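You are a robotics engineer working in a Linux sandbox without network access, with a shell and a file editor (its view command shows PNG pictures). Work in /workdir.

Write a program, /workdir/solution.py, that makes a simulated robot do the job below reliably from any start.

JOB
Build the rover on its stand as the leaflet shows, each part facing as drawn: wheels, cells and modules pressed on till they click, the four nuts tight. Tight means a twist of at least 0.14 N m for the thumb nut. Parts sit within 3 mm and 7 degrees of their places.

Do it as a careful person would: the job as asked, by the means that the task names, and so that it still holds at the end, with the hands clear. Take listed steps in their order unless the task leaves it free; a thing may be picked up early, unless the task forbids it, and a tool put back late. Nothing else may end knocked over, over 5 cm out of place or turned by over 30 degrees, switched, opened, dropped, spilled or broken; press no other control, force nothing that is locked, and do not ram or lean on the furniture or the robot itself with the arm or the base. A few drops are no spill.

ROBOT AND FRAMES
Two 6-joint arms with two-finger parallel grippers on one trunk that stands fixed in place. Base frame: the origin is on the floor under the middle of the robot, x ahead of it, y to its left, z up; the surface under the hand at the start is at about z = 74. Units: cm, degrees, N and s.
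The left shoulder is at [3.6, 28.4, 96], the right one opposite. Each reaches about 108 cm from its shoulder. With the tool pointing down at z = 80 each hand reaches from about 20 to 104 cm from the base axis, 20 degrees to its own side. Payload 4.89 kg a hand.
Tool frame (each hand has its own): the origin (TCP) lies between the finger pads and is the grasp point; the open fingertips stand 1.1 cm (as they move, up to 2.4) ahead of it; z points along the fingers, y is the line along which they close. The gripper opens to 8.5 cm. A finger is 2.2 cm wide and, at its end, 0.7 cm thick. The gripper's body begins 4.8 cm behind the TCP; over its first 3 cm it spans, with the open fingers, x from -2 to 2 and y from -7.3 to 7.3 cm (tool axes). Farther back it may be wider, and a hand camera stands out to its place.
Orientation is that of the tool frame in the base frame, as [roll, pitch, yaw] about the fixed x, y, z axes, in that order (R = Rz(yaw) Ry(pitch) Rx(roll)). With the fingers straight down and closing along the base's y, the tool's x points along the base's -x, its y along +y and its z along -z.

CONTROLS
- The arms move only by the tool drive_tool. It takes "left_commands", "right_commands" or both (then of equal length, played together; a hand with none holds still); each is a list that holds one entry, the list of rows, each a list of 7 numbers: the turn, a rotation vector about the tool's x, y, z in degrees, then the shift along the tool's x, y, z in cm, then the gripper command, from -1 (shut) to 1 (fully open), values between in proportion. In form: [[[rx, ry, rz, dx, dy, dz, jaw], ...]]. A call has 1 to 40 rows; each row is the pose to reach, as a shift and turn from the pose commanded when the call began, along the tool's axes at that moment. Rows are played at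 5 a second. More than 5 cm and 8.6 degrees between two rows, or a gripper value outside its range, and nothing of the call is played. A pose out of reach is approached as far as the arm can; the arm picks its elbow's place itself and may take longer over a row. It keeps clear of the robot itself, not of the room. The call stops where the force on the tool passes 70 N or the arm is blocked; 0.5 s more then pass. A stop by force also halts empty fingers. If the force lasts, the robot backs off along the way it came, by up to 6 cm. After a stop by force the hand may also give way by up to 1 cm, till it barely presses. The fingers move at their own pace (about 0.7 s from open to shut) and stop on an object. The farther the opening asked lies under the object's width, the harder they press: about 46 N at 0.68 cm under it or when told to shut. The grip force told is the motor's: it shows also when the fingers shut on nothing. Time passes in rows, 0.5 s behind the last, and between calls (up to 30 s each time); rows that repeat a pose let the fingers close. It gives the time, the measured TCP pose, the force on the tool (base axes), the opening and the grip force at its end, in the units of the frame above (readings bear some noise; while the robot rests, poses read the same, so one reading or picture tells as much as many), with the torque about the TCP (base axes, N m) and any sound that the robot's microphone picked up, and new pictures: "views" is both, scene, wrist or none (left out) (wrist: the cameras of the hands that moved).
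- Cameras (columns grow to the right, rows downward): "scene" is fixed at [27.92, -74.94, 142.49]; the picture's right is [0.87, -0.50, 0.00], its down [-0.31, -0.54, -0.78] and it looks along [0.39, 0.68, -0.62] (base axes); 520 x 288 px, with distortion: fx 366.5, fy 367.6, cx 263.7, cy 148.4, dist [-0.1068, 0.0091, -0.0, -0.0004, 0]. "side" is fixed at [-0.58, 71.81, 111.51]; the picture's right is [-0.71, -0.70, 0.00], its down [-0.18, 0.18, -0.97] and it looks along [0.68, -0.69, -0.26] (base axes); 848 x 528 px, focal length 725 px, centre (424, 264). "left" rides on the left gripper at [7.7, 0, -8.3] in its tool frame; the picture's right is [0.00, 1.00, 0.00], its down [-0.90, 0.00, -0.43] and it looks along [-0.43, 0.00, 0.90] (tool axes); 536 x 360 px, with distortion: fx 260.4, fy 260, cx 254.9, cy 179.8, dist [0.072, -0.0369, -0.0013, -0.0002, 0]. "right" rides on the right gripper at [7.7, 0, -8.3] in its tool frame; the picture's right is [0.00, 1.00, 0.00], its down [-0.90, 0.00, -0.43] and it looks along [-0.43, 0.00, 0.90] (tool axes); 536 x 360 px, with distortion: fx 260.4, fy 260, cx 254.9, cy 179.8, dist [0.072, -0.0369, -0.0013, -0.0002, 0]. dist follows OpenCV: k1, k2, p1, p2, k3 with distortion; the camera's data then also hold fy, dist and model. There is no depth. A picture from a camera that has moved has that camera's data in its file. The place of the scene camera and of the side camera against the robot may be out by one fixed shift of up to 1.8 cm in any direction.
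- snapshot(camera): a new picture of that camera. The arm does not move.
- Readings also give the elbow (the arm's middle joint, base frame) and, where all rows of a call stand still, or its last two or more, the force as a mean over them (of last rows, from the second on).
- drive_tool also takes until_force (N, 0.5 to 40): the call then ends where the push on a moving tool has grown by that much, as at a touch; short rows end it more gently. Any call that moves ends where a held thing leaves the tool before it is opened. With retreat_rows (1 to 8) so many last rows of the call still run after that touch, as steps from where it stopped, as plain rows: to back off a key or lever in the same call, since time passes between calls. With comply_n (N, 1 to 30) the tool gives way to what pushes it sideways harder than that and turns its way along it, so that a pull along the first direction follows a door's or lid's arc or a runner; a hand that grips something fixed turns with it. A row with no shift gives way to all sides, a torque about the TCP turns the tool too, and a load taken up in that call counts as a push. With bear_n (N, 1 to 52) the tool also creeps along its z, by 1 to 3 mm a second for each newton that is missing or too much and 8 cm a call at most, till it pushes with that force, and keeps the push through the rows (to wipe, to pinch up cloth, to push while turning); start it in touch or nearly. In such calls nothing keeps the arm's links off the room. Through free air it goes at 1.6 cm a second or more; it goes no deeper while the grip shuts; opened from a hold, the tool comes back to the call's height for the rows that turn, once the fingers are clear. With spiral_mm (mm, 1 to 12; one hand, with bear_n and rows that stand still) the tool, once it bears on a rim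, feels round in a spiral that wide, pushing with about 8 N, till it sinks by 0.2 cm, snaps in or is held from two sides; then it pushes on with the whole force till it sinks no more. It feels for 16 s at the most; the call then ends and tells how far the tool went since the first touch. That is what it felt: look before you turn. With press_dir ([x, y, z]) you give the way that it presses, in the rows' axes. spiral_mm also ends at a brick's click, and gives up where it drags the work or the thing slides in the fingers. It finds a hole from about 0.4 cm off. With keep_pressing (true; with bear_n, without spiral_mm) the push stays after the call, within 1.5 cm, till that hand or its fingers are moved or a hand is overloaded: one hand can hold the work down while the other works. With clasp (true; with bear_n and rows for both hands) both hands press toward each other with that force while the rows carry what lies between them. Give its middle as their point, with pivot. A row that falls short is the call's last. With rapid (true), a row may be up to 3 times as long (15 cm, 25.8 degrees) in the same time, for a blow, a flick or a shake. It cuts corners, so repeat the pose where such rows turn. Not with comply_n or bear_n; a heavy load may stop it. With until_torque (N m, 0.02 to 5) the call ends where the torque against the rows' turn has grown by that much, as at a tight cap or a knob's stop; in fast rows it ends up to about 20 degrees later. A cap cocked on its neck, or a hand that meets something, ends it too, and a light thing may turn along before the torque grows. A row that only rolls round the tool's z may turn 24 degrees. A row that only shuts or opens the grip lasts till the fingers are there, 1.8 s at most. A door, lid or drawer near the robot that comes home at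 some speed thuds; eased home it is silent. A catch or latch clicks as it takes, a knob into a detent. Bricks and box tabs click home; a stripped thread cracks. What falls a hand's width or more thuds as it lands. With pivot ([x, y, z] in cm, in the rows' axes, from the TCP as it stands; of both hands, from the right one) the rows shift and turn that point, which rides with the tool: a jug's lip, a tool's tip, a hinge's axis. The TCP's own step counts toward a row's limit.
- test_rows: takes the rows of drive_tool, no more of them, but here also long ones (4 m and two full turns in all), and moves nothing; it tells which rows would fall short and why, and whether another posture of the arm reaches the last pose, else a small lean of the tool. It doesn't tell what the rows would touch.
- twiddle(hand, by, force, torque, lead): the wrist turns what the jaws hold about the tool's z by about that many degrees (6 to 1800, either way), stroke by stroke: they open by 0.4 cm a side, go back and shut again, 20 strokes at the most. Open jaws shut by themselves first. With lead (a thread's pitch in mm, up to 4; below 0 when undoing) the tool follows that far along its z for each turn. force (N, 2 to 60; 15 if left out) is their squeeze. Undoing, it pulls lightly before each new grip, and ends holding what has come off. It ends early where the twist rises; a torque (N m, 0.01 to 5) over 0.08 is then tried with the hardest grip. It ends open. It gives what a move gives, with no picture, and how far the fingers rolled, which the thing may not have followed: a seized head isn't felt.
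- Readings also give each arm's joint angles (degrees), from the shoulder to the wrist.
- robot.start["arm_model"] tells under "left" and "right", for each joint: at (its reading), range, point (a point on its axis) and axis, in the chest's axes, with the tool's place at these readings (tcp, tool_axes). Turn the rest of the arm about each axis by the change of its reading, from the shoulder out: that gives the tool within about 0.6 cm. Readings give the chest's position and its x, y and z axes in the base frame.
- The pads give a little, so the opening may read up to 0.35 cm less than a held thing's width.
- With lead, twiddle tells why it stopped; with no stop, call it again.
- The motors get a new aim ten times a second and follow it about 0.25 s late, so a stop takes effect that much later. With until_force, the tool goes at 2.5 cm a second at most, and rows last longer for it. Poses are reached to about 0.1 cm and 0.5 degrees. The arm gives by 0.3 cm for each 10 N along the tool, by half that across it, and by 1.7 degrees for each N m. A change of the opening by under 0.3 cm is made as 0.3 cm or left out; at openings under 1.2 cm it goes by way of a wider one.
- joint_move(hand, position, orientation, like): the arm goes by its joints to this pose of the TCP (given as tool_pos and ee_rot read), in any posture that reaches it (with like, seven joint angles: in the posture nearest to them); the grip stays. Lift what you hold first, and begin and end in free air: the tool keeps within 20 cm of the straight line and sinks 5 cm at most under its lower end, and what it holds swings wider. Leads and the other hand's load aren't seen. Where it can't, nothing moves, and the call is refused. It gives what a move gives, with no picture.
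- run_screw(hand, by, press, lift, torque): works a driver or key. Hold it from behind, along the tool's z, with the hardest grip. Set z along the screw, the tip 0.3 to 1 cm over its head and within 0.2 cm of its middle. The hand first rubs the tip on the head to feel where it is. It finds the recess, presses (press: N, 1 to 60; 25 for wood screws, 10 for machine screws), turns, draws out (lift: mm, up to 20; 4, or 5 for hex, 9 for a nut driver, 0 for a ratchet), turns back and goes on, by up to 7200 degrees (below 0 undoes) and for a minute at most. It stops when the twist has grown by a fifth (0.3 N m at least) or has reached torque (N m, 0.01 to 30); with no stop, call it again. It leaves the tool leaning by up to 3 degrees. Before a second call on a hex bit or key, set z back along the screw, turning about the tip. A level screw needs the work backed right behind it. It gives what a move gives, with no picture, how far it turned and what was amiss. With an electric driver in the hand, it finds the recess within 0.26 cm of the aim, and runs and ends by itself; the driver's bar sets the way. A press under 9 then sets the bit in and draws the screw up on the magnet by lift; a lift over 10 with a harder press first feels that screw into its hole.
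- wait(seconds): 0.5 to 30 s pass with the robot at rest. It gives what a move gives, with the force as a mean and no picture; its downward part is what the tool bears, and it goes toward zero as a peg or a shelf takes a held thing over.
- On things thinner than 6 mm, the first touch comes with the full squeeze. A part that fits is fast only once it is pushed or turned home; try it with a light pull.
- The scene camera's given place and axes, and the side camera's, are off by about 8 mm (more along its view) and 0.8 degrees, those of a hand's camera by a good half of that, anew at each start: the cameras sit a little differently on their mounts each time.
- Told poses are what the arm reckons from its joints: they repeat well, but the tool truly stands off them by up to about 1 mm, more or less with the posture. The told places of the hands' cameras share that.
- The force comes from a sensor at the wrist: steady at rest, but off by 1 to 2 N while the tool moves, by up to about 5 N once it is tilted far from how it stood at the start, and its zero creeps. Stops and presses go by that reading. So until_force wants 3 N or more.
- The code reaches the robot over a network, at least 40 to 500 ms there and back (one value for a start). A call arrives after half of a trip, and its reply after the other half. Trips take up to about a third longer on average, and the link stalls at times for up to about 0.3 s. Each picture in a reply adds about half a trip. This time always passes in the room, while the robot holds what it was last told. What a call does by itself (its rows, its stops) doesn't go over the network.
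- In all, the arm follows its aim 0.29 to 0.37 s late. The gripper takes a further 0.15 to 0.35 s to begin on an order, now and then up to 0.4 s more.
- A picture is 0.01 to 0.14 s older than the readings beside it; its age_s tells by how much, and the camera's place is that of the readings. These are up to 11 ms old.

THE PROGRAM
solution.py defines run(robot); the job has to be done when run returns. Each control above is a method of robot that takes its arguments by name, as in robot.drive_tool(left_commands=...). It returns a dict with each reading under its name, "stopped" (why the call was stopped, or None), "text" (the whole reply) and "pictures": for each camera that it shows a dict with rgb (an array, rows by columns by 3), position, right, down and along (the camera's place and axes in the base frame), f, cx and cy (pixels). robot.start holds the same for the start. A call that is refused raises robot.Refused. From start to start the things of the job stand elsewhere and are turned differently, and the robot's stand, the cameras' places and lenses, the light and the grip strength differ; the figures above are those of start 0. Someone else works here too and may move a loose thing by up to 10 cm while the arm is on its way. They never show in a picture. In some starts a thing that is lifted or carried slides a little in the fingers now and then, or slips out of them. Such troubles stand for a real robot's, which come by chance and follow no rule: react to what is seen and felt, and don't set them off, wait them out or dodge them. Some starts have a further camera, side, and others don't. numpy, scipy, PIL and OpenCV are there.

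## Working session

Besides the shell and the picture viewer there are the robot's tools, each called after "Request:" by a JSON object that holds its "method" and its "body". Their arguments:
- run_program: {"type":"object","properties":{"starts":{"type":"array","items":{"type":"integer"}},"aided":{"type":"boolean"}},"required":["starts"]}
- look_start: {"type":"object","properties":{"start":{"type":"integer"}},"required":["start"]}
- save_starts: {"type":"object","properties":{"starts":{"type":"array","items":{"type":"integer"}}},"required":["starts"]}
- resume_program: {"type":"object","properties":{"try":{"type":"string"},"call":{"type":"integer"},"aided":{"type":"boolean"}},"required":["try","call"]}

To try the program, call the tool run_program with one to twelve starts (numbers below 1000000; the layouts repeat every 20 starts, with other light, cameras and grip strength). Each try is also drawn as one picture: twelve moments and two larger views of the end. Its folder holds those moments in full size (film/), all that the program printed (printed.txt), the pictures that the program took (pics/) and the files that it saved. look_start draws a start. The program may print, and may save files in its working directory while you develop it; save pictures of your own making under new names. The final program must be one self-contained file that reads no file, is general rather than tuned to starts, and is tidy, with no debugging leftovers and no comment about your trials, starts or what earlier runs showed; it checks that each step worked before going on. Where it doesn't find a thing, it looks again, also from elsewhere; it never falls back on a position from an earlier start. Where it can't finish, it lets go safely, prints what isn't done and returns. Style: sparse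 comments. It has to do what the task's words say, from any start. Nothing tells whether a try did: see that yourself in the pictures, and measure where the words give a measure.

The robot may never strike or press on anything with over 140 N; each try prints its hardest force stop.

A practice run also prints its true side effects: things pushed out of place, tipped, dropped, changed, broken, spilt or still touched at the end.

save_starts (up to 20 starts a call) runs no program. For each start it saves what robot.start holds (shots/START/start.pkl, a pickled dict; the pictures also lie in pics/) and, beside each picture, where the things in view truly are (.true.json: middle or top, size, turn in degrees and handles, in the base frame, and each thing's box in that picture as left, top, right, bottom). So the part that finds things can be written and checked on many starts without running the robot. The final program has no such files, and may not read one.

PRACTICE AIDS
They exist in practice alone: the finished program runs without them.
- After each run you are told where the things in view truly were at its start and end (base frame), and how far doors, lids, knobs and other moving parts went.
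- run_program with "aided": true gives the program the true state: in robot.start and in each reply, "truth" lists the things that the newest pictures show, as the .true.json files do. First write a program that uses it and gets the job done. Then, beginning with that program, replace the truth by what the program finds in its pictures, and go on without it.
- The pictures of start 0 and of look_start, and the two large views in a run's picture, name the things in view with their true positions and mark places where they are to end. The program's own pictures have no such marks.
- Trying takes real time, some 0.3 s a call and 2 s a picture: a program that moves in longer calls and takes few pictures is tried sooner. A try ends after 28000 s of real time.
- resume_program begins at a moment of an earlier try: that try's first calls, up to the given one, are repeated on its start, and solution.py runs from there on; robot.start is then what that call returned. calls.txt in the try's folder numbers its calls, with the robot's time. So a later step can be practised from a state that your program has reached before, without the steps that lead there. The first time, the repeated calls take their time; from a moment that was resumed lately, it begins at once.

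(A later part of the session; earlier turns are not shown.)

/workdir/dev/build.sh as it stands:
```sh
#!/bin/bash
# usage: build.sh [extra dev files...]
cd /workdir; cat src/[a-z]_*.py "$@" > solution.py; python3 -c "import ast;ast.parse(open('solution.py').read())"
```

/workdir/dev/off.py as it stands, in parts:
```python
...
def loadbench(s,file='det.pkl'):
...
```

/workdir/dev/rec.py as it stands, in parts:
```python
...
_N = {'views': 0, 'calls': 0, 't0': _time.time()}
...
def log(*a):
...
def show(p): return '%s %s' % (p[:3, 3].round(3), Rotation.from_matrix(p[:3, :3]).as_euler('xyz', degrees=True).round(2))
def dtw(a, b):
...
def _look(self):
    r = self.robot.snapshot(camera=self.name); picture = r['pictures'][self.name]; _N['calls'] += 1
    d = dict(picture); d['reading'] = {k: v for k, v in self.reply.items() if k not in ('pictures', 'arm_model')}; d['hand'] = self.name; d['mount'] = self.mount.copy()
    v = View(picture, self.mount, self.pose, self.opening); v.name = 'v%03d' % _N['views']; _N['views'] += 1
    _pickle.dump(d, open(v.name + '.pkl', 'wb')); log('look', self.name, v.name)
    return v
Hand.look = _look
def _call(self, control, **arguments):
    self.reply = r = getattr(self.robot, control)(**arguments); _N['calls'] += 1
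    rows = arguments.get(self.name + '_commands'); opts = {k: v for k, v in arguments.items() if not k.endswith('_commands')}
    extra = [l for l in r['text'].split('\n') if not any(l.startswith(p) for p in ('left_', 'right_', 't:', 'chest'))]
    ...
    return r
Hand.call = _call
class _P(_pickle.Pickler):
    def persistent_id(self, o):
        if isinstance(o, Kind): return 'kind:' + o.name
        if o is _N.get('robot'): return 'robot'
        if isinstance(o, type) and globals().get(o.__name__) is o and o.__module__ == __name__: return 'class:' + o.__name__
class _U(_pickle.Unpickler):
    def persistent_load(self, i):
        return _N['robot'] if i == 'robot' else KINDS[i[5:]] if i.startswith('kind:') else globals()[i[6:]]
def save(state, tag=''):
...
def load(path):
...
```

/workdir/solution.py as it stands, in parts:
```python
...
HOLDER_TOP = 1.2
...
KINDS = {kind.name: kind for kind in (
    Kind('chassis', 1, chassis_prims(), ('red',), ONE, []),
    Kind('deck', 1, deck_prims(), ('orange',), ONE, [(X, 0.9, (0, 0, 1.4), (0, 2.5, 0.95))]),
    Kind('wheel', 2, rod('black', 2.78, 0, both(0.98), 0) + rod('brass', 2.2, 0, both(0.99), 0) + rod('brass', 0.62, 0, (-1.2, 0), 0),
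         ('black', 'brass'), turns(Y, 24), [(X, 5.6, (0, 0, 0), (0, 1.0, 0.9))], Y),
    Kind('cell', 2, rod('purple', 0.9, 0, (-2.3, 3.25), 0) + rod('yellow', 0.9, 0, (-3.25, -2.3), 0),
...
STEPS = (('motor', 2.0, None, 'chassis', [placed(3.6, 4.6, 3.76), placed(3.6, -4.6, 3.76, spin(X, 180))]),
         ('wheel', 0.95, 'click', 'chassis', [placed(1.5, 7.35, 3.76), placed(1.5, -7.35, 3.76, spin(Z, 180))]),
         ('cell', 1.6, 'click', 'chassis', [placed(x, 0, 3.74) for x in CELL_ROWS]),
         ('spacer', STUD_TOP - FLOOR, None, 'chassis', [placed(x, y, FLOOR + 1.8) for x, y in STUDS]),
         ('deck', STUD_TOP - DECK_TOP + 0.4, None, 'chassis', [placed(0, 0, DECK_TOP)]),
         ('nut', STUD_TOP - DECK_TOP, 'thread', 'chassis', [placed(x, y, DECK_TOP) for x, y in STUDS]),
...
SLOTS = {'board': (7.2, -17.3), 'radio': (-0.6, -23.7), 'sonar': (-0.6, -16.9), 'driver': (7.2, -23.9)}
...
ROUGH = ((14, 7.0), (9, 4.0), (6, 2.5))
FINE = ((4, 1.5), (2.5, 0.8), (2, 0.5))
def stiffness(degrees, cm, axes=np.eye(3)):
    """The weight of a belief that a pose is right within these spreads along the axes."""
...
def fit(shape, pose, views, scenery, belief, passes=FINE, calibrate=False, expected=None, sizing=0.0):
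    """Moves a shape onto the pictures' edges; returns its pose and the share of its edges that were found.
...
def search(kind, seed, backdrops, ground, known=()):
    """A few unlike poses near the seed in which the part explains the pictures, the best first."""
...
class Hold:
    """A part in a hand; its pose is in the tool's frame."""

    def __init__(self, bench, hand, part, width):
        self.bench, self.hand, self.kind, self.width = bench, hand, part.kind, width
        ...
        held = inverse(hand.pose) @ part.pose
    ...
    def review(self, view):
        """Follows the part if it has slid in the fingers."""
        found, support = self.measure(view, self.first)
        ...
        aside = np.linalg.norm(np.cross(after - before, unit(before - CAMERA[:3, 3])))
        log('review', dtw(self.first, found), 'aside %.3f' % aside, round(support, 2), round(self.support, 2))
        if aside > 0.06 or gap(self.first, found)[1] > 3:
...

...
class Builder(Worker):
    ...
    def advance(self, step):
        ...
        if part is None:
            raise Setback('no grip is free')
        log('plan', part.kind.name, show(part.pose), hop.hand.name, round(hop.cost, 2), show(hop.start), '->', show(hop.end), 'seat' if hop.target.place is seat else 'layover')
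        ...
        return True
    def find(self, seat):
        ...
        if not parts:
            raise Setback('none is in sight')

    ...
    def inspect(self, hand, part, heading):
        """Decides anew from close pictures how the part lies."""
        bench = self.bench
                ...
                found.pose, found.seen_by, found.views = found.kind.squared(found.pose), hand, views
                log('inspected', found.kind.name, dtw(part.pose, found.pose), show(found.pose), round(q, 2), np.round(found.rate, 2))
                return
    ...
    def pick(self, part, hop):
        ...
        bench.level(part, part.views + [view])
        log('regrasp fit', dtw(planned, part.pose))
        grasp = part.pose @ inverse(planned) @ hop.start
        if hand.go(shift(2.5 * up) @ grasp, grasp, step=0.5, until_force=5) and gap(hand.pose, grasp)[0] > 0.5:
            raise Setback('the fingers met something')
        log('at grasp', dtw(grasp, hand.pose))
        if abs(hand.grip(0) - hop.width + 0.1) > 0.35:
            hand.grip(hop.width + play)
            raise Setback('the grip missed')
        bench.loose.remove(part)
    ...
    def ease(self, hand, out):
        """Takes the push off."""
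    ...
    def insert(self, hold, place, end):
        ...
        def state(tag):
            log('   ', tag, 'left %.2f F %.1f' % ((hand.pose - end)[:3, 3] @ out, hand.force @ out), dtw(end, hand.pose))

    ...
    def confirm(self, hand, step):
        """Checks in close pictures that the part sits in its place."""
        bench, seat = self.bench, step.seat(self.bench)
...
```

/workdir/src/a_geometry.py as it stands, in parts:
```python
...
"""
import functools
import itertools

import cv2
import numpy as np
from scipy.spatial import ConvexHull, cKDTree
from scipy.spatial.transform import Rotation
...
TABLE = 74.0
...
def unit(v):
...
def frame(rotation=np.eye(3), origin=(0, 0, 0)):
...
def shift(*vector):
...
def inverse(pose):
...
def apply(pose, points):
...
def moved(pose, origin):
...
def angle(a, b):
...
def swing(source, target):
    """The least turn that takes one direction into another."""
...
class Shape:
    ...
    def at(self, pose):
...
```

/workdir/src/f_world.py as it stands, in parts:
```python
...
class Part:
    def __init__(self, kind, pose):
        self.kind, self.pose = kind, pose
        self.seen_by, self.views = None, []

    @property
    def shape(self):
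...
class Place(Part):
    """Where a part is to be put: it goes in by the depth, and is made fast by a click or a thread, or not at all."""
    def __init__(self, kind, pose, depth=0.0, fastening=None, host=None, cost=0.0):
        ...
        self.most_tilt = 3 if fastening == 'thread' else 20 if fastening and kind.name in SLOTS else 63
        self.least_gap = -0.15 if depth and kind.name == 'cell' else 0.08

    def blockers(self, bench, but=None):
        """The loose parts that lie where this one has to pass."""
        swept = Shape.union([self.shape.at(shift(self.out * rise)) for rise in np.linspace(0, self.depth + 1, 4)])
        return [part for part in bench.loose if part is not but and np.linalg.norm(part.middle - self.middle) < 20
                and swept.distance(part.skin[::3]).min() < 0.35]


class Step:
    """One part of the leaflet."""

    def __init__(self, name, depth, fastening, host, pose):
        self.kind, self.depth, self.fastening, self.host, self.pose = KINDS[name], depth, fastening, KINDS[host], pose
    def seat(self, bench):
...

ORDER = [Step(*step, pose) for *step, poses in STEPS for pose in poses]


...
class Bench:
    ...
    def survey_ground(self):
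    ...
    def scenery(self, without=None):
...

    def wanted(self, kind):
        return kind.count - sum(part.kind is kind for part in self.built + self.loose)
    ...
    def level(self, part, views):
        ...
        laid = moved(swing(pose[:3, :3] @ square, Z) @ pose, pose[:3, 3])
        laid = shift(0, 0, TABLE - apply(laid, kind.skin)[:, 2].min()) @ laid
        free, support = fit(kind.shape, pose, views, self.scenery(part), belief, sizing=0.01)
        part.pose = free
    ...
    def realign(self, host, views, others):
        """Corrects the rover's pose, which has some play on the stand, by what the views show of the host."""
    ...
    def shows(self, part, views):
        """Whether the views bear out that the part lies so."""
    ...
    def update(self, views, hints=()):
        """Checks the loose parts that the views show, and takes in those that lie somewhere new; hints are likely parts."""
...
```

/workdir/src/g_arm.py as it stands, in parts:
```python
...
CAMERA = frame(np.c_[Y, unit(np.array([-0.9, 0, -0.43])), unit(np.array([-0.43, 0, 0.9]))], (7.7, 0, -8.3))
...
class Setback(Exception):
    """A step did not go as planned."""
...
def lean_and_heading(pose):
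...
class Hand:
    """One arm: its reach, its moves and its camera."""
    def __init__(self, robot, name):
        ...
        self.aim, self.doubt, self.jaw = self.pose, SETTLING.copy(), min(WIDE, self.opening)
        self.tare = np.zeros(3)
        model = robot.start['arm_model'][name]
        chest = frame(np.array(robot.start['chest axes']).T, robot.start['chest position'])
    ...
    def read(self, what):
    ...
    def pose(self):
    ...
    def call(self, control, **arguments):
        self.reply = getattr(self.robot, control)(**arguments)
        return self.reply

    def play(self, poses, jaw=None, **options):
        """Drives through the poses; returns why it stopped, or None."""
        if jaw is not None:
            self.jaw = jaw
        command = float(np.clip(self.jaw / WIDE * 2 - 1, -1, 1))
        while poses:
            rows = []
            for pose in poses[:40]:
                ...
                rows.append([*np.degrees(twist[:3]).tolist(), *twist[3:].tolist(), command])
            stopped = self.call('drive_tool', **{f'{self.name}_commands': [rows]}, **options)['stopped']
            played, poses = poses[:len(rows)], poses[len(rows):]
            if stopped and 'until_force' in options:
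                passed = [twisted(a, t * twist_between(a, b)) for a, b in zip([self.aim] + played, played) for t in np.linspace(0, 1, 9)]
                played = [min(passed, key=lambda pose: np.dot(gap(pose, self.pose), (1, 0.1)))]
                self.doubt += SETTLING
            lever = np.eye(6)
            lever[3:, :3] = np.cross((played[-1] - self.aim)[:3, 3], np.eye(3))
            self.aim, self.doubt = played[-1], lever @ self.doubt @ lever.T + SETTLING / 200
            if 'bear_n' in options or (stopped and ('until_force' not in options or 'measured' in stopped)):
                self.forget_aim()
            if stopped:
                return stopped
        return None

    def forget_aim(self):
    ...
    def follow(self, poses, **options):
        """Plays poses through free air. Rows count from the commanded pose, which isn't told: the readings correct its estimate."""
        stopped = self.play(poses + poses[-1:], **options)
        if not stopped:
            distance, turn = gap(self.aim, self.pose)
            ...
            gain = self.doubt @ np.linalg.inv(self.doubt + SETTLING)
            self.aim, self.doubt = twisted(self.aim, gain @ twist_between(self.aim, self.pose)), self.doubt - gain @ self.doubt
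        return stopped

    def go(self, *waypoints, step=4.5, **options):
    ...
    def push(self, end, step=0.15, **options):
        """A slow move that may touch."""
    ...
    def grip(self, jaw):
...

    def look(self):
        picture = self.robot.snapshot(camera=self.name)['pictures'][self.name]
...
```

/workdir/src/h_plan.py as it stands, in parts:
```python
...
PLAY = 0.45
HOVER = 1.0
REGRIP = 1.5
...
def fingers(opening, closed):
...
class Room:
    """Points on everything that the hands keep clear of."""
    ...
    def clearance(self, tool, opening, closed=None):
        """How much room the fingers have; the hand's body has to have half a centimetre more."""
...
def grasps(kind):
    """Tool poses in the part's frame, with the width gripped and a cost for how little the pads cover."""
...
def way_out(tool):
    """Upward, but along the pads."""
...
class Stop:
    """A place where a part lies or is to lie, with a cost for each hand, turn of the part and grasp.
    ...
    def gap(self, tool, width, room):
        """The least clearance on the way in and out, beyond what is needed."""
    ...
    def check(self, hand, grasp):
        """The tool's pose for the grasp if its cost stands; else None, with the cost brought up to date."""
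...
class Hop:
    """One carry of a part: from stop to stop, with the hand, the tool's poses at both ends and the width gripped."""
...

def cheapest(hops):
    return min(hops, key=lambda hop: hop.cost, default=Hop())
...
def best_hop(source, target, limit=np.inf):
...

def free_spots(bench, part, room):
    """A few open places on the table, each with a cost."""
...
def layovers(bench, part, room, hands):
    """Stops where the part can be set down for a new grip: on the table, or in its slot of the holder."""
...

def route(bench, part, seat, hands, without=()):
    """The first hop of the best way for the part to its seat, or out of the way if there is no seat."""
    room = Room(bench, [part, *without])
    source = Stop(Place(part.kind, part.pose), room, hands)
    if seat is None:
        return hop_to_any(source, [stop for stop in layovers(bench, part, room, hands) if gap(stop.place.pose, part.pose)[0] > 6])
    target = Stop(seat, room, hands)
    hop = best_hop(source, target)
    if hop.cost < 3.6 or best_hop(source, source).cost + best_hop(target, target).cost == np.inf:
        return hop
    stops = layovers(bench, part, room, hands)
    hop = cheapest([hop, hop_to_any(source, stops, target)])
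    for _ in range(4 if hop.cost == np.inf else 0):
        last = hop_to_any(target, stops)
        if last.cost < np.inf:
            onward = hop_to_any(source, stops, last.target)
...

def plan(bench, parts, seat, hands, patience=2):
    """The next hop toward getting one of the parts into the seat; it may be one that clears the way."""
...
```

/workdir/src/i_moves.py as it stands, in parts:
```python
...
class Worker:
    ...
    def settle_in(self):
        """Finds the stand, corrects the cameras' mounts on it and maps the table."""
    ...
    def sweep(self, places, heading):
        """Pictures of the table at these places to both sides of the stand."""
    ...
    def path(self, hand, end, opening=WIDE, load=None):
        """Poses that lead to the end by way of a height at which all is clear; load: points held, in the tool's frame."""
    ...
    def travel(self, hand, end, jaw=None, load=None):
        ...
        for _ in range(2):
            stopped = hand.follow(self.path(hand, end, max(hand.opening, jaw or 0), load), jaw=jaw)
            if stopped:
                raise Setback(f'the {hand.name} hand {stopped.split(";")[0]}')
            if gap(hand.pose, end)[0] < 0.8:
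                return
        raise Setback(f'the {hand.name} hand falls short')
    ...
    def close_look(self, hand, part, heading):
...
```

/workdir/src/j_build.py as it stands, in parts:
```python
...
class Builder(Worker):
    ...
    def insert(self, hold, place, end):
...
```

```bash
cd /workdir && python3 - <<'E'
p='src/h_plan.py'; s=open(p).read()
a=s.index("def cheapest(hops):"); b=s.index("def free_spots(")
s=s[:a]+'''def best_hop(source, target):
    while True:
        bounds = grasps(source.kind)[2] + source.bounds + target.bounds
        hand, grasp = np.unravel_index(bounds.argmin(), bounds.shape)
        if bounds[hand, grasp] == np.inf:
            return Hop()
        end = target.check(hand, grasp)
        start = None if end is None else source.check(hand, grasp)
        if start is not None:
            return Hop(bounds[hand, grasp], source, target, source.hands[hand], start, end, source.widths[grasp])


def best_chain(stops, ends):
    """The first hop of the cheapest chain from the first stop to one of the ends (indices)."""
    own, fees = np.tile(grasps(stops[0].kind)[2], 2), np.array([REGRIP + stop.place.cost for stop in stops])
    bounds, costs = np.array([stop.bounds.ravel() for stop in stops]), np.zeros((len(stops), len(stops)))
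    chain, best, least = range(len(stops)), Hop(), np.inf
    for _ in range(150 if len(ends) else 0):
        bounds[chain] = [stops[i].bounds.ravel() for i in chain]
        for i in chain:
            costs[i] = costs[:, i] = (own + bounds[i] + bounds).min(1)
        totals, before = dijkstra(costs + fees, indices=0, return_predecessors=True)
        chain = [ends[totals[ends].argmin()]]
        if totals[chain[0]] >= least - 0.3:
            break
        while chain[0]:
            chain.insert(0, before[chain[0]])
        hops = [best_hop(stops[a], stops[b]) for a, b in zip(chain, chain[1:])]
        total = sum(hop.cost for hop in hops) + fees[chain[1:]].sum()
        if total < least:
            best, least = hops[0], total
    return best


'''+s[b:]
a=s.index("def route("); b=s.index("def plan(")
s=s[:a]+'''def route(bench, part, seat, hands, without=()):
    """The first hop of the best way for the part to its seat, or out of the way if there is no seat."""
    room = Room(bench, [part, *without])
    source = Stop(Place(part.kind, part.pose), room, hands)
    if seat is None:
        stops = [source] + layovers(bench, part, room, hands)
        return best_chain(stops, [i for i, stop in enumerate(stops) if gap(stop.place.pose, part.pose)[0] > 6])
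    target = Stop(seat, room, hands)
    hop = best_hop(source, target)
    if hop.cost < 3.6 or best_hop(source, source).cost + best_hop(target, target).cost == np.inf:
        return hop
    return best_chain([source, target] + layovers(bench, part, room, hands), [1])


'''+s[b:]
open(p,'w').write(s)
p='src/a_geometry.py'; s=open(p).read()
s=s.replace("from scipy.spatial import ConvexHull","from scipy.sparse.csgraph import dijkstra\nfrom scipy.spatial import ConvexHull")
open(p,'w').write(s)
E
cd dev; export OMP_NUM_THREADS=1; (python3 t11.py 0 1 2 3 7 > /tmp/a.txt &  python3 t11.py 9 12 13 16 19 > /tmp/b.txt; wait); cat /tmp/a.txt /tmp/b.txt | sed 's/spacer [lr]0[^,]*, //g'
```

```text
{'deck': 56, 'wheel': 280, 'cell': 252, 'sonar': 688, 'radio': 756, 'board': 488, 'motor': 1396, 'nut': 140, 'spacer': 252, 'driver': 1348} 1.9682433605194092
0 board l0.2(0/0), driver r4.6(50/29)tab>r0.6(0/0), sonar l2.7(45/45)slot>r0.8(0/0), radio r3.6(29/59)tab>r0.2(0/0) 11.5
1 motor l2.6(25/45)tab>l0.9(0/0), cell l2.3(15/0), board l0.2(0/0), driver NONE, sonar r3.0(45/45)slot>r0.7(0/0), radio l0.5(0/0)tab>l3.1(44/45)tab>l0.2(0/0) 12.9
2 wheel [spacer]r0.1(0/0)tab>r0.3(0/0), board l0.2(0/0), driver NONE, sonar l2.8(45/45)slot>l0.7(0/0), radio r3.4(44/45)tab>r0.2(0/0) 12.5
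3 motor l3.1(19/45)tab>l0.8(0/0), wheel r1.6(0/14), board l0.4(0/0), driver l0.7(5/5)tab>l3.0(20/59)tab>l0.3(0/0) 2s, sonar r0.2(0/0)tab>r2.8(44/45)slot>l0.2(0/0), radio r3.2(44/45)tab>l0.2(0/0) 28.7
7 motor l2.0(28/29)tab>r0.8(0/0), wheel [spacer]l0.2(2/0)tab>l0.5(0/0), board r2.3(6/14), driver l1.3(10/9)tab>l3.0(20/59)tab>l0.3(0/0) 2s, sonar l3.8(44/45)tab>l2.3(44/45)slot>r0.7(0/0), radio r3.3(44/45)tab>r0.2(0/0) 15.3
{'deck': 56, 'wheel': 280, 'cell': 252, 'sonar': 688, 'radio': 756, 'board': 488, 'motor': 1396, 'nut': 140, 'spacer': 252, 'driver': 1348} 1.95890474319458
9 motor l4.1(30/60)tab>l4.0(29/59)tab>l0.8(0/0) 2s, board r0.9(20/0), driver l1.7(5/5)tab>l3.0(20/59)tab>l0.3(0/0) 2s, sonar r1.2(29/29)tab>l2.4(44/45)slot>r0.8(0/0), radio r3.0(30/59)tab>r0.2(0/0) 14.0
12 motor l0.3(0/0)tab>l4.2(30/59)tab>l4.0(30/59)tab>l1.1(0/0) 5s, wheel [board]l0.2(0/0)tab>l0.3(0/0), board l0.1(0/0), driver r1.2(11/9)tab>r2.9(20/59)tab>r0.3(0/0) 2s, sonar r0.1(1/0)tab>r2.5(44/45)slot>r0.2(0/0), radio r3.4(29/59)tab>r0.3(0/0) 21.9
13 board r1.1(9/0), driver r3.6(36/45)tab>r0.3(0/0), sonar r2.7(45/45)slot>r0.7(0/0), radio r3.3(44/45)tab>r0.2(0/0) 12.0
16 wheel [cell]l0.4(0/0)tab>l0.5(0/0), wheel [board]r1.0(5/14)tab>l0.5(0/0), board l0.2(0/0), driver r4.1(35/45)tab>l0.3(0/0), sonar r0.1(0/0)tab>l2.4(44/45)slot>r0.7(0/0), radio l0.9(2/0)tab>l3.1(29/59)tab>l0.2(0/0) 12.4
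19 motor l3.7(33/59)tab>l4.1(30/59)tab>l0.8(0/0) 3s, wheel [spacer]l0.1(0/0)tab>[cell]l4.6(42/45)tab>r0.4(0/0), board l0.8(0/0), driver r3.2(19/59)tab>r0.3(0/0), sonar l0.3(0/0)tab>l2.3(44/45)slot>r0.8(0/0), radio r3.2(44/45)tab>r0.2(0/0) 16.2
```

```bash
cd /workdir/dev; export OMP_NUM_THREADS=1; python3 t12.py 1 driver | head -4; python3 t12.py 2 driver | head -4; python3 - <<'E'
from off import *
ims=[]
for s in (1,2):
    b=loadbench(s,'gt.pkl'); p=next(p for p in b.loose if p.kind.name=='driver')
    cal=pickle.load(open('cal.pkl','rb'))[s]
    print(type(cal), [type(c) for c in cal] if not isinstance(cal,dict) else cal.keys())
E
```

```text
[-14.167   2.509   0.804] [  9.05 -81.86  58.54] [0.99  0.022 0.14 ]
inf 0.5272742307535121 inf
[-14.    11.5    0.58] [0. 0. 0.] inf 0.3
[-14.    11.5    0.58] [ 0.  0. 45.] inf 0.3
[13.747 -2.66   0.842] [  7.76  80.25 -75.19] [-0.986  0.023  0.168]
inf 0.5283028379010118 inf
[14.5  11.5   0.58] [0. 0. 0.] inf 0.4
[14.5  11.5   0.58] [ 0.  0. 45.] inf 0.3
<class 'dict'> dict_keys(['mounts', 'left', 'right'])
<class 'dict'> dict_keys(['mounts', 'left', 'right'])
```

```bash
cd /workdir && python3 - <<'E'
p='src/g_arm.py'; s=open(p).read()
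s=s.replace('''        self.tare = np.zeros(3)
''','''        self.tare, self.clicked = np.zeros(3), False
''')
s=s.replace('''        self.reply = getattr(self.robot, control)(**arguments)
        return self.reply

    def play(self, poses, jaw=None, **options):
        """Drives through the poses; returns why it stopped, or None."""
''','''        try:
            self.reply = getattr(self.robot, control)(**arguments)
        except self.robot.Refused as refusal:
            raise Setback(f'a call was refused: {refusal}') from None
        self.clicked |= bool(re.search('heard:.*(snap|click)', self.reply['text']))
        return self.reply['stopped']

    def play(self, poses, jaw=None, **options):
        """Drives through the poses; returns whether a touch ended that, as until_force asks."""
''')
s=s.replace('''[rows]}, **options)['stopped']
            played, poses = poses[:len(rows)], poses[len(rows):]
            if stopped and 'until_force' in options:
''','''[rows]}, **options)
            played, poses = poses[:len(rows)], poses[len(rows):]
            if stopped and 'as was asked' not in stopped:
                self.forget_aim()
                raise Setback(f'the {self.name} hand {stopped.split(";")[0]}')
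            if stopped:
''')
s=s.replace('''            if 'bear_n' in options or (stopped and ('until_force' not in options or 'measured' in stopped)):
                self.forget_aim()
            if stopped:
                return stopped
        return None
''','''            if stopped:
                return True
        return False
''')
s=s.replace('''        stopped = self.play(poses + poses[-1:], **options)
        if not stopped:''','''        touched = self.play(poses + poses[-1:], **options)
        if not touched:''').replace('''self.doubt - gain @ self.doubt
        return stopped''','''self.doubt - gain @ self.doubt
        return touched''')
s=s.replace('''    def look(self):''','''    def ease(self, out):
        """Takes the push off."""
        self.push(shift(out * ((self.pose - self.aim)[:3, 3] @ out)) @ self.aim, step=0.4)

    def look(self):''')
open(p,'w').write(s)

p='src/a_geometry.py'; s=open(p).read()
s=s.replace("import functools\nimport itertools\n","import copy\nimport functools\nimport itertools\nimport re\n")
open(p,'w').write(s)

p='src/i_moves.py'; s=open(p).read()
s=s.replace('''            stopped = hand.follow(self.path(hand, end, max(hand.opening, jaw or 0), load), jaw=jaw)
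            if stopped:
                raise Setback(f'the {hand.name} hand {stopped.split(";")[0]}')
''','''            hand.follow(self.path(hand, end, max(hand.opening, jaw or 0), load), jaw=jaw)
''')
open(p,'w').write(s)

p='src/f_world.py'; s=open(p).read()
s=s.replace('''        self.seen_by, self.views = None, []
''','''        self.seen_by, self.views, self.stays_free = None, [], False
''')
s=s.replace('''        self.least_gap = -0.15 if depth and kind.name == 'cell' else 0.08
''','''        self.least_gap = -0.15 if depth and kind.name == 'cell' else 0.08

    def nearest(self, pose):
        """Of the poses that look alike in this place, the one nearest to the given one."""
        return min((self.pose @ same for same in self.kind.same), key=lambda own: gap(own, pose)[1])

    def misfit(self, pose):
        """By how many cm and degrees a part in this pose is off."""
        kind = self.kind
        if kind.axis is None:
            return gap(self.nearest(pose), pose)
        return gap(self.pose, pose)[0], angle(self.nearest(pose)[:3, :3] @ kind.axis, pose[:3, :3] @ kind.axis)
''')
s=s.replace('''ORDER = [Step(*step, pose) for *step, poses in STEPS for pose in poses]
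''','''STAGES = [[Step(*step, pose) for pose in poses] for *step, poses in STEPS]
ORDER = [step for stage in STAGES for step in stage]
''')
s=s.replace('''    def wanted(self, kind):''','''    def outlook(self, kind):
        """The bench without loose parts, with the rover as it will be when the last part of this kind is due."""
        later = copy.copy(self)
        later.built, later.loose = self.built[:1], []
        for step in ORDER[:max(i for i, step in enumerate(ORDER) if step.kind is kind)]:
            later.built.append(step.seat(later))
        return later

    def wanted(self, kind):''')
s=s.replace('''        laid = shift(0, 0, TABLE - apply(laid, kind.skin)[:, 2].min()) @ laid
''','''        in_slot = kind.name in SLOTS and up[2] > 0.9 and abs(pose[2, 3] - TABLE - HOLDER_TOP) < 0.25
        laid = shift(0, 0, TABLE + HOLDER_TOP - laid[2, 3] if in_slot else TABLE - apply(laid, kind.skin)[:, 2].min()) @ laid
''')
open(p,'w').write(s)

p='src/h_plan.py'; s=open(p).read()
s=s.replace('''def plan(bench''','''def hemmed_in(bench, hands):
    """The loose parts that the fingers could hardly get at once the rover has grown beside them."""
    for part in bench.loose:
        if not part.stays_free and np.linalg.norm((part.middle - bench.stand[:3, 3])[:2]) < 21:
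            stop = Stop(Place(part.kind, part.pose), Room(bench.outlook(part.kind)), hands)
            if best_hop(stop, stop).cost > 3.5:
                yield part
        part.stays_free = True


def plan(bench''')
open(p,'w').write(s)
E
cat > src/j_build.py <<'E'


# ---------------------------------------------------------------- building

TWIST = 0.2
THREAD = 0.58
OFFSETS = 0.14 * np.array([(0, 0), (1, 0), (-1, 0), (0, 1), (0, -1), (2, 0), (-2, 0), (1, 1), (-1, -1), (1, -1), (-1, 1)])
SWEEPS = ((((0, 8), (-12, 14), (-12, 38), (10, 38), (10, 18)), 0), (((0, 0), (-10, 25), (8, 25), (0, 45)), 60))


class Hold:
    """A part in a hand; its pose is in the tool's frame."""

    def __init__(self, bench, hand, part, width):
        self.bench, self.hand, self.kind, self.width = bench, hand, part.kind, width
        self.origin, self.grasp = Place(part.kind, part.pose), hand.pose
        axis, _, middle, _ = min(self.kind.grips, key=lambda grip: abs(grip[1] - width))
        held = inverse(hand.pose) @ part.pose
        same = max(self.kind.same, key=lambda same: abs((held @ same)[1, :3] @ axis))
        closing = (held @ same)[:3, :3] @ axis
        squared = swing(closing, Y * np.sign(closing[1])) @ moved(held, (0, 0, 0))
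        squared = moved(squared, apply(held @ same, middle) * (1, 0, 1) - apply(squared @ same, middle))
        view = hand.look()
        self.first, self.support = self.measure(view, squared)
        self.pose = self.start = self.measure(view, squared, (0.3, 1, 0.3), (0.05, 0.02, 0.03), 0.015)[0]

    def measure(self, view, pose, degrees=(0.3, 4, 0.3), cm=(0.2, 0.02, 0.2), sizing=0.0):
        belief = stiffness(degrees, cm, view.tool[:3, :3])
        found, support = fit(self.kind.shape, view.tool @ pose, [view], self.bench.scenery(), belief, ROUGH[2:] + FINE, sizing=sizing)
        return inverse(view.tool) @ found, support

    def review(self, view):
        """Follows the part if it has slid in the fingers."""
        found, support = self.measure(view, self.first)
        before, after = (apply(pose, self.kind.middle) for pose in (self.first, found))
        aside = np.linalg.norm(np.cross(after - before, unit(before - CAMERA[:3, 3])))
        log('review', dtw(self.first, found), 'aside %.3f' % aside, round(support, 2), round(self.support, 2))
        if aside > 0.06 or gap(self.first, found)[1] > 3:
            self.pose = found @ inverse(self.first) @ self.start

    @property
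    def skin(self):
        return apply(self.pose, self.kind.skin)


class Builder(Worker):
    def __init__(self, robot):
        super().__init__(robot)
        self.hold, self.done, self.doubted = None, [], []

    def build(self):
        self.settle_in()
        for stage in STAGES:
            self.complete(stage)

    def complete(self, stage):
        """Puts in the parts of one stage of the leaflet, with new grips and new tries as needed."""
        setbacks = 0
        for _ in range(90):
            steps = [step for step in stage if step not in self.done]
            if not steps:
                return
            try:
                self.advance(steps)
            except Setback as setback:
                print(f'{stage[0].kind.name}: {setback}')
                log('SETBACK', setback)
                self.let_go()
                setbacks += 1
                if setbacks > 6 + 2 * len(stage):
                    break
        raise Setback(f'the {stage[0].kind.name} could not be put in')

    def advance(self, steps):
        """One look or one carry toward doing one of the steps."""
        bench = self.bench
        for other in hemmed_in(bench, self.hands):
            part, hop = plan(bench, [other], None, self.hands)
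            log('hemmed in', other.kind.name, show(other.pose), part)
            if part:
                self.carry(part, hop)
                return
        step, parts = self.choose(steps)
        seat = step.seat(bench)
        part, hop = plan(bench, parts, seat, self.hands)
        if part is None:
            bench.loose.remove(parts[0])
            raise Setback('no grip is free')
        if self.carry(part, hop) and hop.target.place is seat:
            self.confirm(hop.hand, step)

    def choose(self, steps):
        """The handiest step, and the loose parts that would do for it, the handiest first."""
        bench, kind = self.bench, steps[0].kind
        for places, heading in SWEEPS:
            if not any(part.kind is kind for part in bench.loose):
                bench.update(self.sweep(places, heading))
        parts = [part for part in bench.loose if part.kind is kind]
        if not parts:
            raise Setback('none is in sight')
        if len(steps) == 1:
            return steps[0], parts
        sources = [Stop(Place(kind, part.pose), Room(bench, [part]), self.hands) for part in parts]
        targets = [Stop(step.seat(bench), Room(bench, parts), self.hands) for step in steps]
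        efforts = np.array([[min(best_hop(source, target).cost, 9) + 0.005 * gap(part.pose, target.place.pose)[0] - 0.5 * bool(part.seen_by)
                             for part, source in zip(parts, sources)] for target in targets])
        best = efforts.min(1).argmin()
        return steps[best], [parts[i] for i in efforts[best].argsort()]

    def carry(self, part, hop):
        """Takes the part along the hop, if that hand has had a close look at it; else it looks, and returns False."""
        place = hop.target.place
        log('plan', part.kind.name, show(part.pose), hop.hand.name, round(hop.cost, 2), show(hop.start), '->', show(hop.end), 'seat' if place.host else 'layover')
        if part.seen_by is not hop.hand:
            self.inspect(hop.hand, part, lean_and_heading(hop.start)[1])
            return False
        self.pick(part, hop)
        if not (place.host and np.all(np.less(place.misfit(part.pose), (place.depth + 0.1, 12)))):
            hop.hand.go(shift(3 * way_out(hop.start)) @ hop.hand.aim, step=0.75)
            self.bring(place, hop.end)
        self.put(place, hop.end)
        return True

    def inspect(self, hand, part, heading):
        """Decides anew from close pictures how the part lies."""
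        bench = self.bench
        views = self.close_look(hand, part, heading)
        bench.loose.remove(part)
        known = list(bench.loose)
        bench.update(views, [part])
        for found in bench.loose:
            if found not in known and found.kind is part.kind and np.linalg.norm(found.middle - part.middle) < 2.5:
                q = bench.level(found, views)
                found.pose, found.seen_by, found.views = found.kind.squared(found.pose), hand, views
                log('inspected', found.kind.name, dtw(part.pose, found.pose), show(found.pose), round(q, 2), np.round(found.rate, 2))
                return
        raise Setback(f'the {part.kind.name} is not where it was')

    def pick(self, part, hop):
        bench, hand, up = self.bench, hop.hand, way_out(hop.start)
        play = next((play for play in (1.4, 1.0, 0.7) if hop.source.room.clearance(hop.start, hop.width + play, hop.width) > 0.15), PLAY)
        self.travel(hand, shift(4.5 * up) @ hop.start, jaw=hop.width + play)
        view, planned, part.seen_by = hand.look(), part.pose, None
        if not bench.shows(part, [view]):
            bench.update([view])
            raise Setback(f'the {part.kind.name} is not where it was')
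        bench.level(part, part.views + [view])
        log('regrasp fit', dtw(planned, part.pose))
        grasp = part.pose @ inverse(planned) @ hop.start
        if hand.go(shift(2.5 * up) @ grasp, grasp, step=0.5, until_force=5) and gap(hand.pose, grasp)[0] > 0.5:
            raise Setback('the fingers met something')
        log('at grasp', dtw(grasp, hand.pose))
        if abs(hand.grip(0) - hop.width + 0.1) > 0.35:
            raise Setback('the grip missed')
        bench.loose.remove(part)
        self.hold = Hold(bench, hand, part, hop.width)
        log('hold', show(self.hold.pose), 'pre', dtw(inverse(hand.pose) @ part.pose, self.hold.pose), 'free', dtw(self.hold.pose, self.hold.first), round(self.hold.support, 2))

    def bring(self, place, planned):
        """Takes what is held to just outside the place."""
        hold = self.hold
        end = place.nearest(planned @ hold.pose) @ inverse(hold.pose)
        self.travel(hold.hand, shift(place.out * (place.depth + HOVER)) @ end, load=hold.skin)

    def put(self, place, planned):
        """Sets what is held in the place, trying a little aside if it won't go in, and lets go."""
        hold, hand = self.hold, self.hold.hand
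        goal = place.nearest(planned @ hold.pose)
        across = unit(np.cross(place.out, goal[:3, 3] - apply(planned, CAMERA[:3, 3])))
        for offset in OFFSETS @ (np.cross(across, place.out), across):
            view, hand.tare = hand.look(), hand.read('force')
            hold.review(view)
            if place.host:
                move = self.bench.realign(place.host, [view], [hold.kind.shape.at(view.tool @ hold.pose)])
                goal, planned = move @ goal, move @ planned
            end = shift(offset) @ goal @ inverse(hold.pose)
            if self.enter(hand, place, end):
                break
            log('MISS', offset)
            hand.go(shift(place.out * (place.depth + HOVER)) @ end, step=0.4)
        else:
            raise Setback('it does not go in')
        if place.fastening == 'thread':
            self.screw(hand, shift(offset) @ planned)
        else:
            hand.ease(place.out)
        if not place.host:
            self.bench.loose.append(Part(hold.kind, hand.pose @ hold.pose))
        self.hold = None
        hand.grip(hold.width + (1.4 if place.fastening == 'thread' else PLAY))
        hand.go(shift(4.5 * way_out(hand.aim)) @ hand.aim, step=0.75)

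    @staticmethod
    def enter(hand, place, end):
        """One try to push the part home, or a nut onto its thread; returns whether it got there."""
        out, clicks, hand.clicked = place.out, place.fastening == 'click', False

        def short():
            log('    left %.2f F %.1f' % ((hand.pose - end)[:3, 3] @ out, hand.force @ out), dtw(end, hand.pose), hand.clicked)
            return (hand.pose - end)[:3, 3] @ out

        if short() > place.depth + 0.4:
            hand.go(shift(out * (place.depth + 0.3)) @ end, step=0.3)
            hand.push(shift(out * max(place.depth - 0.3, -0.1)) @ end)
            if not place.depth:
                return True
            if short() > 0.2 and hand.force @ out > 4 and not (clicks and place.kind.name in SLOTS):
                return False
        if place.fastening == 'thread':
            hand.push(shift(out * min(short(), THREAD - 0.15)) @ end)
            return True
        if place.depth > 1:
            hand.push(shift(out * 0.4) @ end, step=0.25, until_force=8)
        for _ in range(12):
            left, force = short(), hand.force @ out
            if hand.clicked if clicks else left < 0.12:
                return True
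            if force > (50 if clicks and left < 0.95 else 12):
                break
            hand.push(shift(-out * (min(left, 0.7) + 0.1 if force < 4 and left > 0 else 0.5 if clicks else 0.25)) @ hand.aim)
        return short() < 0.2

    def screw(self, hand, end):
        """Runs the nut down till it is tight."""
        level = moved(end, (*end[:2, 3], hand.pose[2, 3]))
        if np.any(np.greater(gap(hand.pose, level), (0.12, 2))) or hand.pose[2, 3] > end[2, 3] + THREAD + 0.15:
            hand.grip(self.hold.width + 0.8)
            hand.go(shift(0, 0, THREAD) @ end, step=0.3)
        self.hold = None
        for _ in range(3):
            stopped = hand.call('twiddle', hand=hand.name, by=1500, force=20, torque=TWIST, lead=1.0)
            hand.forget_aim()
            hand.jaw = hand.opening
            log('twiddle', dtw(end, hand.pose))
            if stopped and 'torque asked' in stopped:
                return
        raise Setback('it does not get tight')

    def confirm(self, hand, step):
        """Checks in close pictures that the part sits in its place."""
        bench, seat = self.bench, step.seat(self.bench)
        part = Part(seat.kind, seat.pose)
        bench.built.append(part)
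        try:
            views = self.close_look(hand, part, lean_and_heading(hand.aim)[1])
        finally:
            bench.built.remove(part)
        bench.realign(bench.built[0], views, [part.shape])
        seat = step.seat(bench)
        part.pose, support = fit(part.kind.shape, seat.pose, views, bench.scenery(), stiffness(5, 0.3), ROUGH[1:] + FINE, sizing=0.01)
        log('CHECK', seat.kind.name, dtw(seat.pose, part.pose), np.round(seat.misfit(part.pose), 2), round(support, 2), bench.shows(part, views))
        if np.any(np.greater(seat.misfit(part.pose), (0.27, 6))) and step not in self.doubted:
            self.doubted.append(step)
            part.seen_by, part.views = hand, views
            bench.loose.append(part)
            raise Setback('it does not sit right')
        part.pose = seat.pose
        if any(later.host is part.kind for later in ORDER):
            part.pose = fit(part.kind.shape, seat.pose, views, bench.scenery(), stiffness((0.1, 0.1, 1), (0.1, 0.1, 0.03)), sizing=0.005)[0]
        bench.built.append(part)
        bench.ground = bench.survey_ground()
        self.done.append(step)

    def let_go(self):
        """Puts back what is still held, and takes the hands out of the work."""
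        hold = self.hold
        if hold and hold.hand.opening > hold.width / 2:
            with contextlib.suppress(Setback):
                self.bring(hold.origin, hold.grasp)
                self.put(hold.origin, hold.grasp)
        if self.hold and hold.hand.opening > hold.width / 2:
            with contextlib.suppress(Setback):
                hold.hand.go(moved(hold.hand.aim, (*hold.hand.aim[:2, 3], TABLE)), step=0.4, until_force=4)
        self.hold = None
        for hand in self.hands:
            with contextlib.suppress(Setback):
                if hand.jaw == 0:
                    hand.grip(hand.opening + 1)
                if hand.pose[2, 3] < TABLE + 13:
                    hand.go(shift(4.5 * way_out(hand.aim)) @ hand.aim, step=0.75)

    def withdraw(self):
        self.let_go()
        for hand in self.hands if self.bench else ():
            with contextlib.suppress(Setback):
                hand.follow(self.path(hand, hand.park))


def run(robot):
    builder = Builder(robot)
    try:
        builder.build()
        print('The rover is built.')
    except Setback as setback:
        print(f'Stopped: {setback}. Not in place:', ', '.join(step.kind.name for step in ORDER if step not in builder.done))
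    finally:
        builder.withdraw()
E
sed -i 's/^import copy/import contextlib\nimport copy/' src/a_geometry.py
python3 - <<'E'
p='/workdir/dev/rec.py'; s=open(p).read()
a=s.index("def _call("); b=s.index("class _P(")
s=s[:a]+'''_call0 = Hand.call
def _call(self, control, **arguments):
    stopped = _call0(self, control, **arguments); r = self.reply; _N['calls'] += 1
    rows = arguments.get(self.name + '_commands'); opts = {k: v for k, v in arguments.items() if not k.endswith('_commands')}
    extra = [l for l in r['text'].split('\\n') if not any(l.startswith(p) for p in ('left_', 'right_', 't:', 'chest', 'left joints', 'right joints'))]
    log('  ', self.name[0], control, len(rows[0]) if rows else '', opts or '', 't%.0f' % r['t'], self.read('tool_pos'), 'F', self.read('force').round(1), 'T', self.read('wrist_torque').round(2), 'w', self.opening, 'g', self.read('grip_force'), ('| ' if extra else '') + ' | '.join(extra)[:400])
    return stopped
Hand.call = _call
'''+s[b:]
s=s.replace("        if o is _N.get('robot'): return 'robot'","        if isinstance(o, Step): return 'step:%d' % ORDER.index(o)\n        if o is _N.get('robot'): return 'robot'")
s=s.replace("KINDS[i[5:]] if i.startswith('kind:') else","KINDS[i[5:]] if i.startswith('kind:') else ORDER[int(i[5:])] if i.startswith('step:') else")
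s+='''
def _checkpoint(w, tag):
    keep = [(p, p.seen_by, p.views) for p in w.bench.loose + w.bench.built]
    replies = [h.reply for h in w.hands]
    for p, _, _ in keep: p.seen_by, p.views = None, []
    for h in w.hands: h.reply = {k: v for k, v in h.reply.items() if k != 'pictures'}
    save(w, tag)
    for p, a, b in keep: p.seen_by, p.views = a, b
    for h, r in zip(w.hands, replies): h.reply = r
_advance0 = Builder.advance
def _advance(self, steps):
    if _N.get('done') != len(self.done) or _N.get('setback'):
        _N['done'], _N['setback'] = len(self.done), False
        _checkpoint(self, '==== %d %s' % (len(self.done), steps[0].kind.name))
        if not self.done: log('FOUND', ' '.join(p.kind.name for p in self.bench.loose), 'missing', [k.name for k in KINDS.values() if self.bench.wanted(k)])
    try: _advance0(self, steps)
    except Setback: _N['setback'] = True; raise
Builder.advance = _advance
_run0 = run
def run(robot):
    _N['robot'] = robot
    try: _run0(robot)
    except BaseException: log(_tb.format_exc()); raise
    finally:
        import resource; log('END cpu %.0f rss %.0f' % (_time.process_time(), resource.getrusage(resource.RUSAGE_SELF).ru_maxrss / 1e3))
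'''
open(p,'w').write(s)
E
dev/build.sh dev/rec.py; python3 -m pyflakes solution.py 2>/dev/null | head; python3 - <<'E'
import pickle
d=pickle.load(open('/workdir/runs/016_start13/v109.pkl','rb')); print(d['reading'].keys()); print(d['reading']['text'])
E
grep -h 'stopped' runs/01*/log.txt | sed 's/.*| stopped/stopped/' | cut -c1-160 | sed 's/[0-9.]\+/N/g' | sort | uniq -c; free -m
```

```text
dict_keys(['stopped', 'text', 't', 'left_tool_pos', 'left_ee_rot', 'left_force', 'left_wrist_torque', 'left_opening', 'left_grip_force', 'left_joint angles', 'left_elbow', 'right_tool_pos', 'right_ee_rot', 'right_force', 'right_wrist_torque', 'right_opening', 'right_grip_force', 'right_joint angles', 'right_elbow', "right joints allow a turn about the tool's z of", 'chest position', 'chest axes'])
t: 697.6
left_tool_pos: [41.98, 58.01, 108.01]
left_ee_rot: [-179.9, -0.2, -179.8]
left_force: [1.6, -0.2, 1.6]
left_wrist_torque: [0.01, 0.25, 0.01]
left_opening: 8.47
left_grip_force: 0.0
left_joint angles: [-43.8, -16.1, 0.0, 112.8, 96.5, 90.1, -43.6]
left_elbow: [-2.01, 33.3, 136.8]
right_tool_pos: [76.8, -12.67, 83.63]
right_ee_rot: [-179.9, -0.4, -63.4]
right_force: [0.3, 0.7, 0.4]
right_wrist_torque: [-0.1, 0.05, 0.01]
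right_opening: 8.53
right_grip_force: 0.2
right_joint angles: [12.5, 45.8, 0.0, 71.3, 117.3, 90.3, -104.0]
right_elbow: [35.6, -34.7, 125.59]
right joints allow a turn about the tool's z of: [280.0, -70.0]
chest position: [0.0, -0.01, 96.01]
chest axes: [[1.0, 0.0, 0.0001], [0.0, 1.0, 0.0], [-0.0001, 0.0, 1.0]]
      1 [N Ns] creep stopped in row N (left hand): the force on the tool changed by as much as was asked; the commanded pose now lies on the row's line, as far alo
      1 [N Ns] creep stopped in row N (right hand): the force on the tool changed by as much as was asked; the commanded pose now lies on the row's line, as far alon
      2 [N Ns] t: N {'stopped': 'the twist at the wrist rose to the torque asked for', 't': N, 'fingers rolled': N, 'strokes': N}
      3 [N Ns] t: N {'stopped': None, 't': N, 'fingers rolled': N, 'strokes': N}
      1 stopped in row N (left hand): the force on the tool changed by as much as was asked; the commanded pose now lies on the row's line, as far along as the tool go
      1 stopped in row N (left hand): the held thing left the tool; the commanded pose is now the measured one
      2 stopped in row N (right hand): it sank and bears again, or is held from two sides; the commanded pose is now the measured one
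      1 stopped in row N (right hand): the force on the tool changed by as much as was asked; the commanded pose now lies on the row's line, as far along as the tool g
      2 stopped: the twist at the wrist rose to the torque asked for
               total        used        free      shared  buff/cache   available
Mem:            3984         281        3773          13         107        3703
Swap:              0           0           0
```

```bash
cd /workdir && python3 - <<'E'
p='src/j_build.py'; s=open(p).read()
s=s.replace("            part.seen_by, part.views = hand, views\n            bench.loose","            part.seen_by, part.views, part.stays_free = hand, views, True\n            bench.loose")
open(p,'w').write(s)
p='dev/rec.py'; s=open(p).read()
s=s.replace("log('look', self.name, v.name)","log('look', self.name, v.name, np.round(np.array(r.get(self.name + '_tool_pos', [0, 0, 0])) - self.read('tool_pos'), 2), 'age', picture.get('age_s'))")
open(p,'w').write(s)
E
dev/build.sh dev/rec.py
```

```text
(no output)
```

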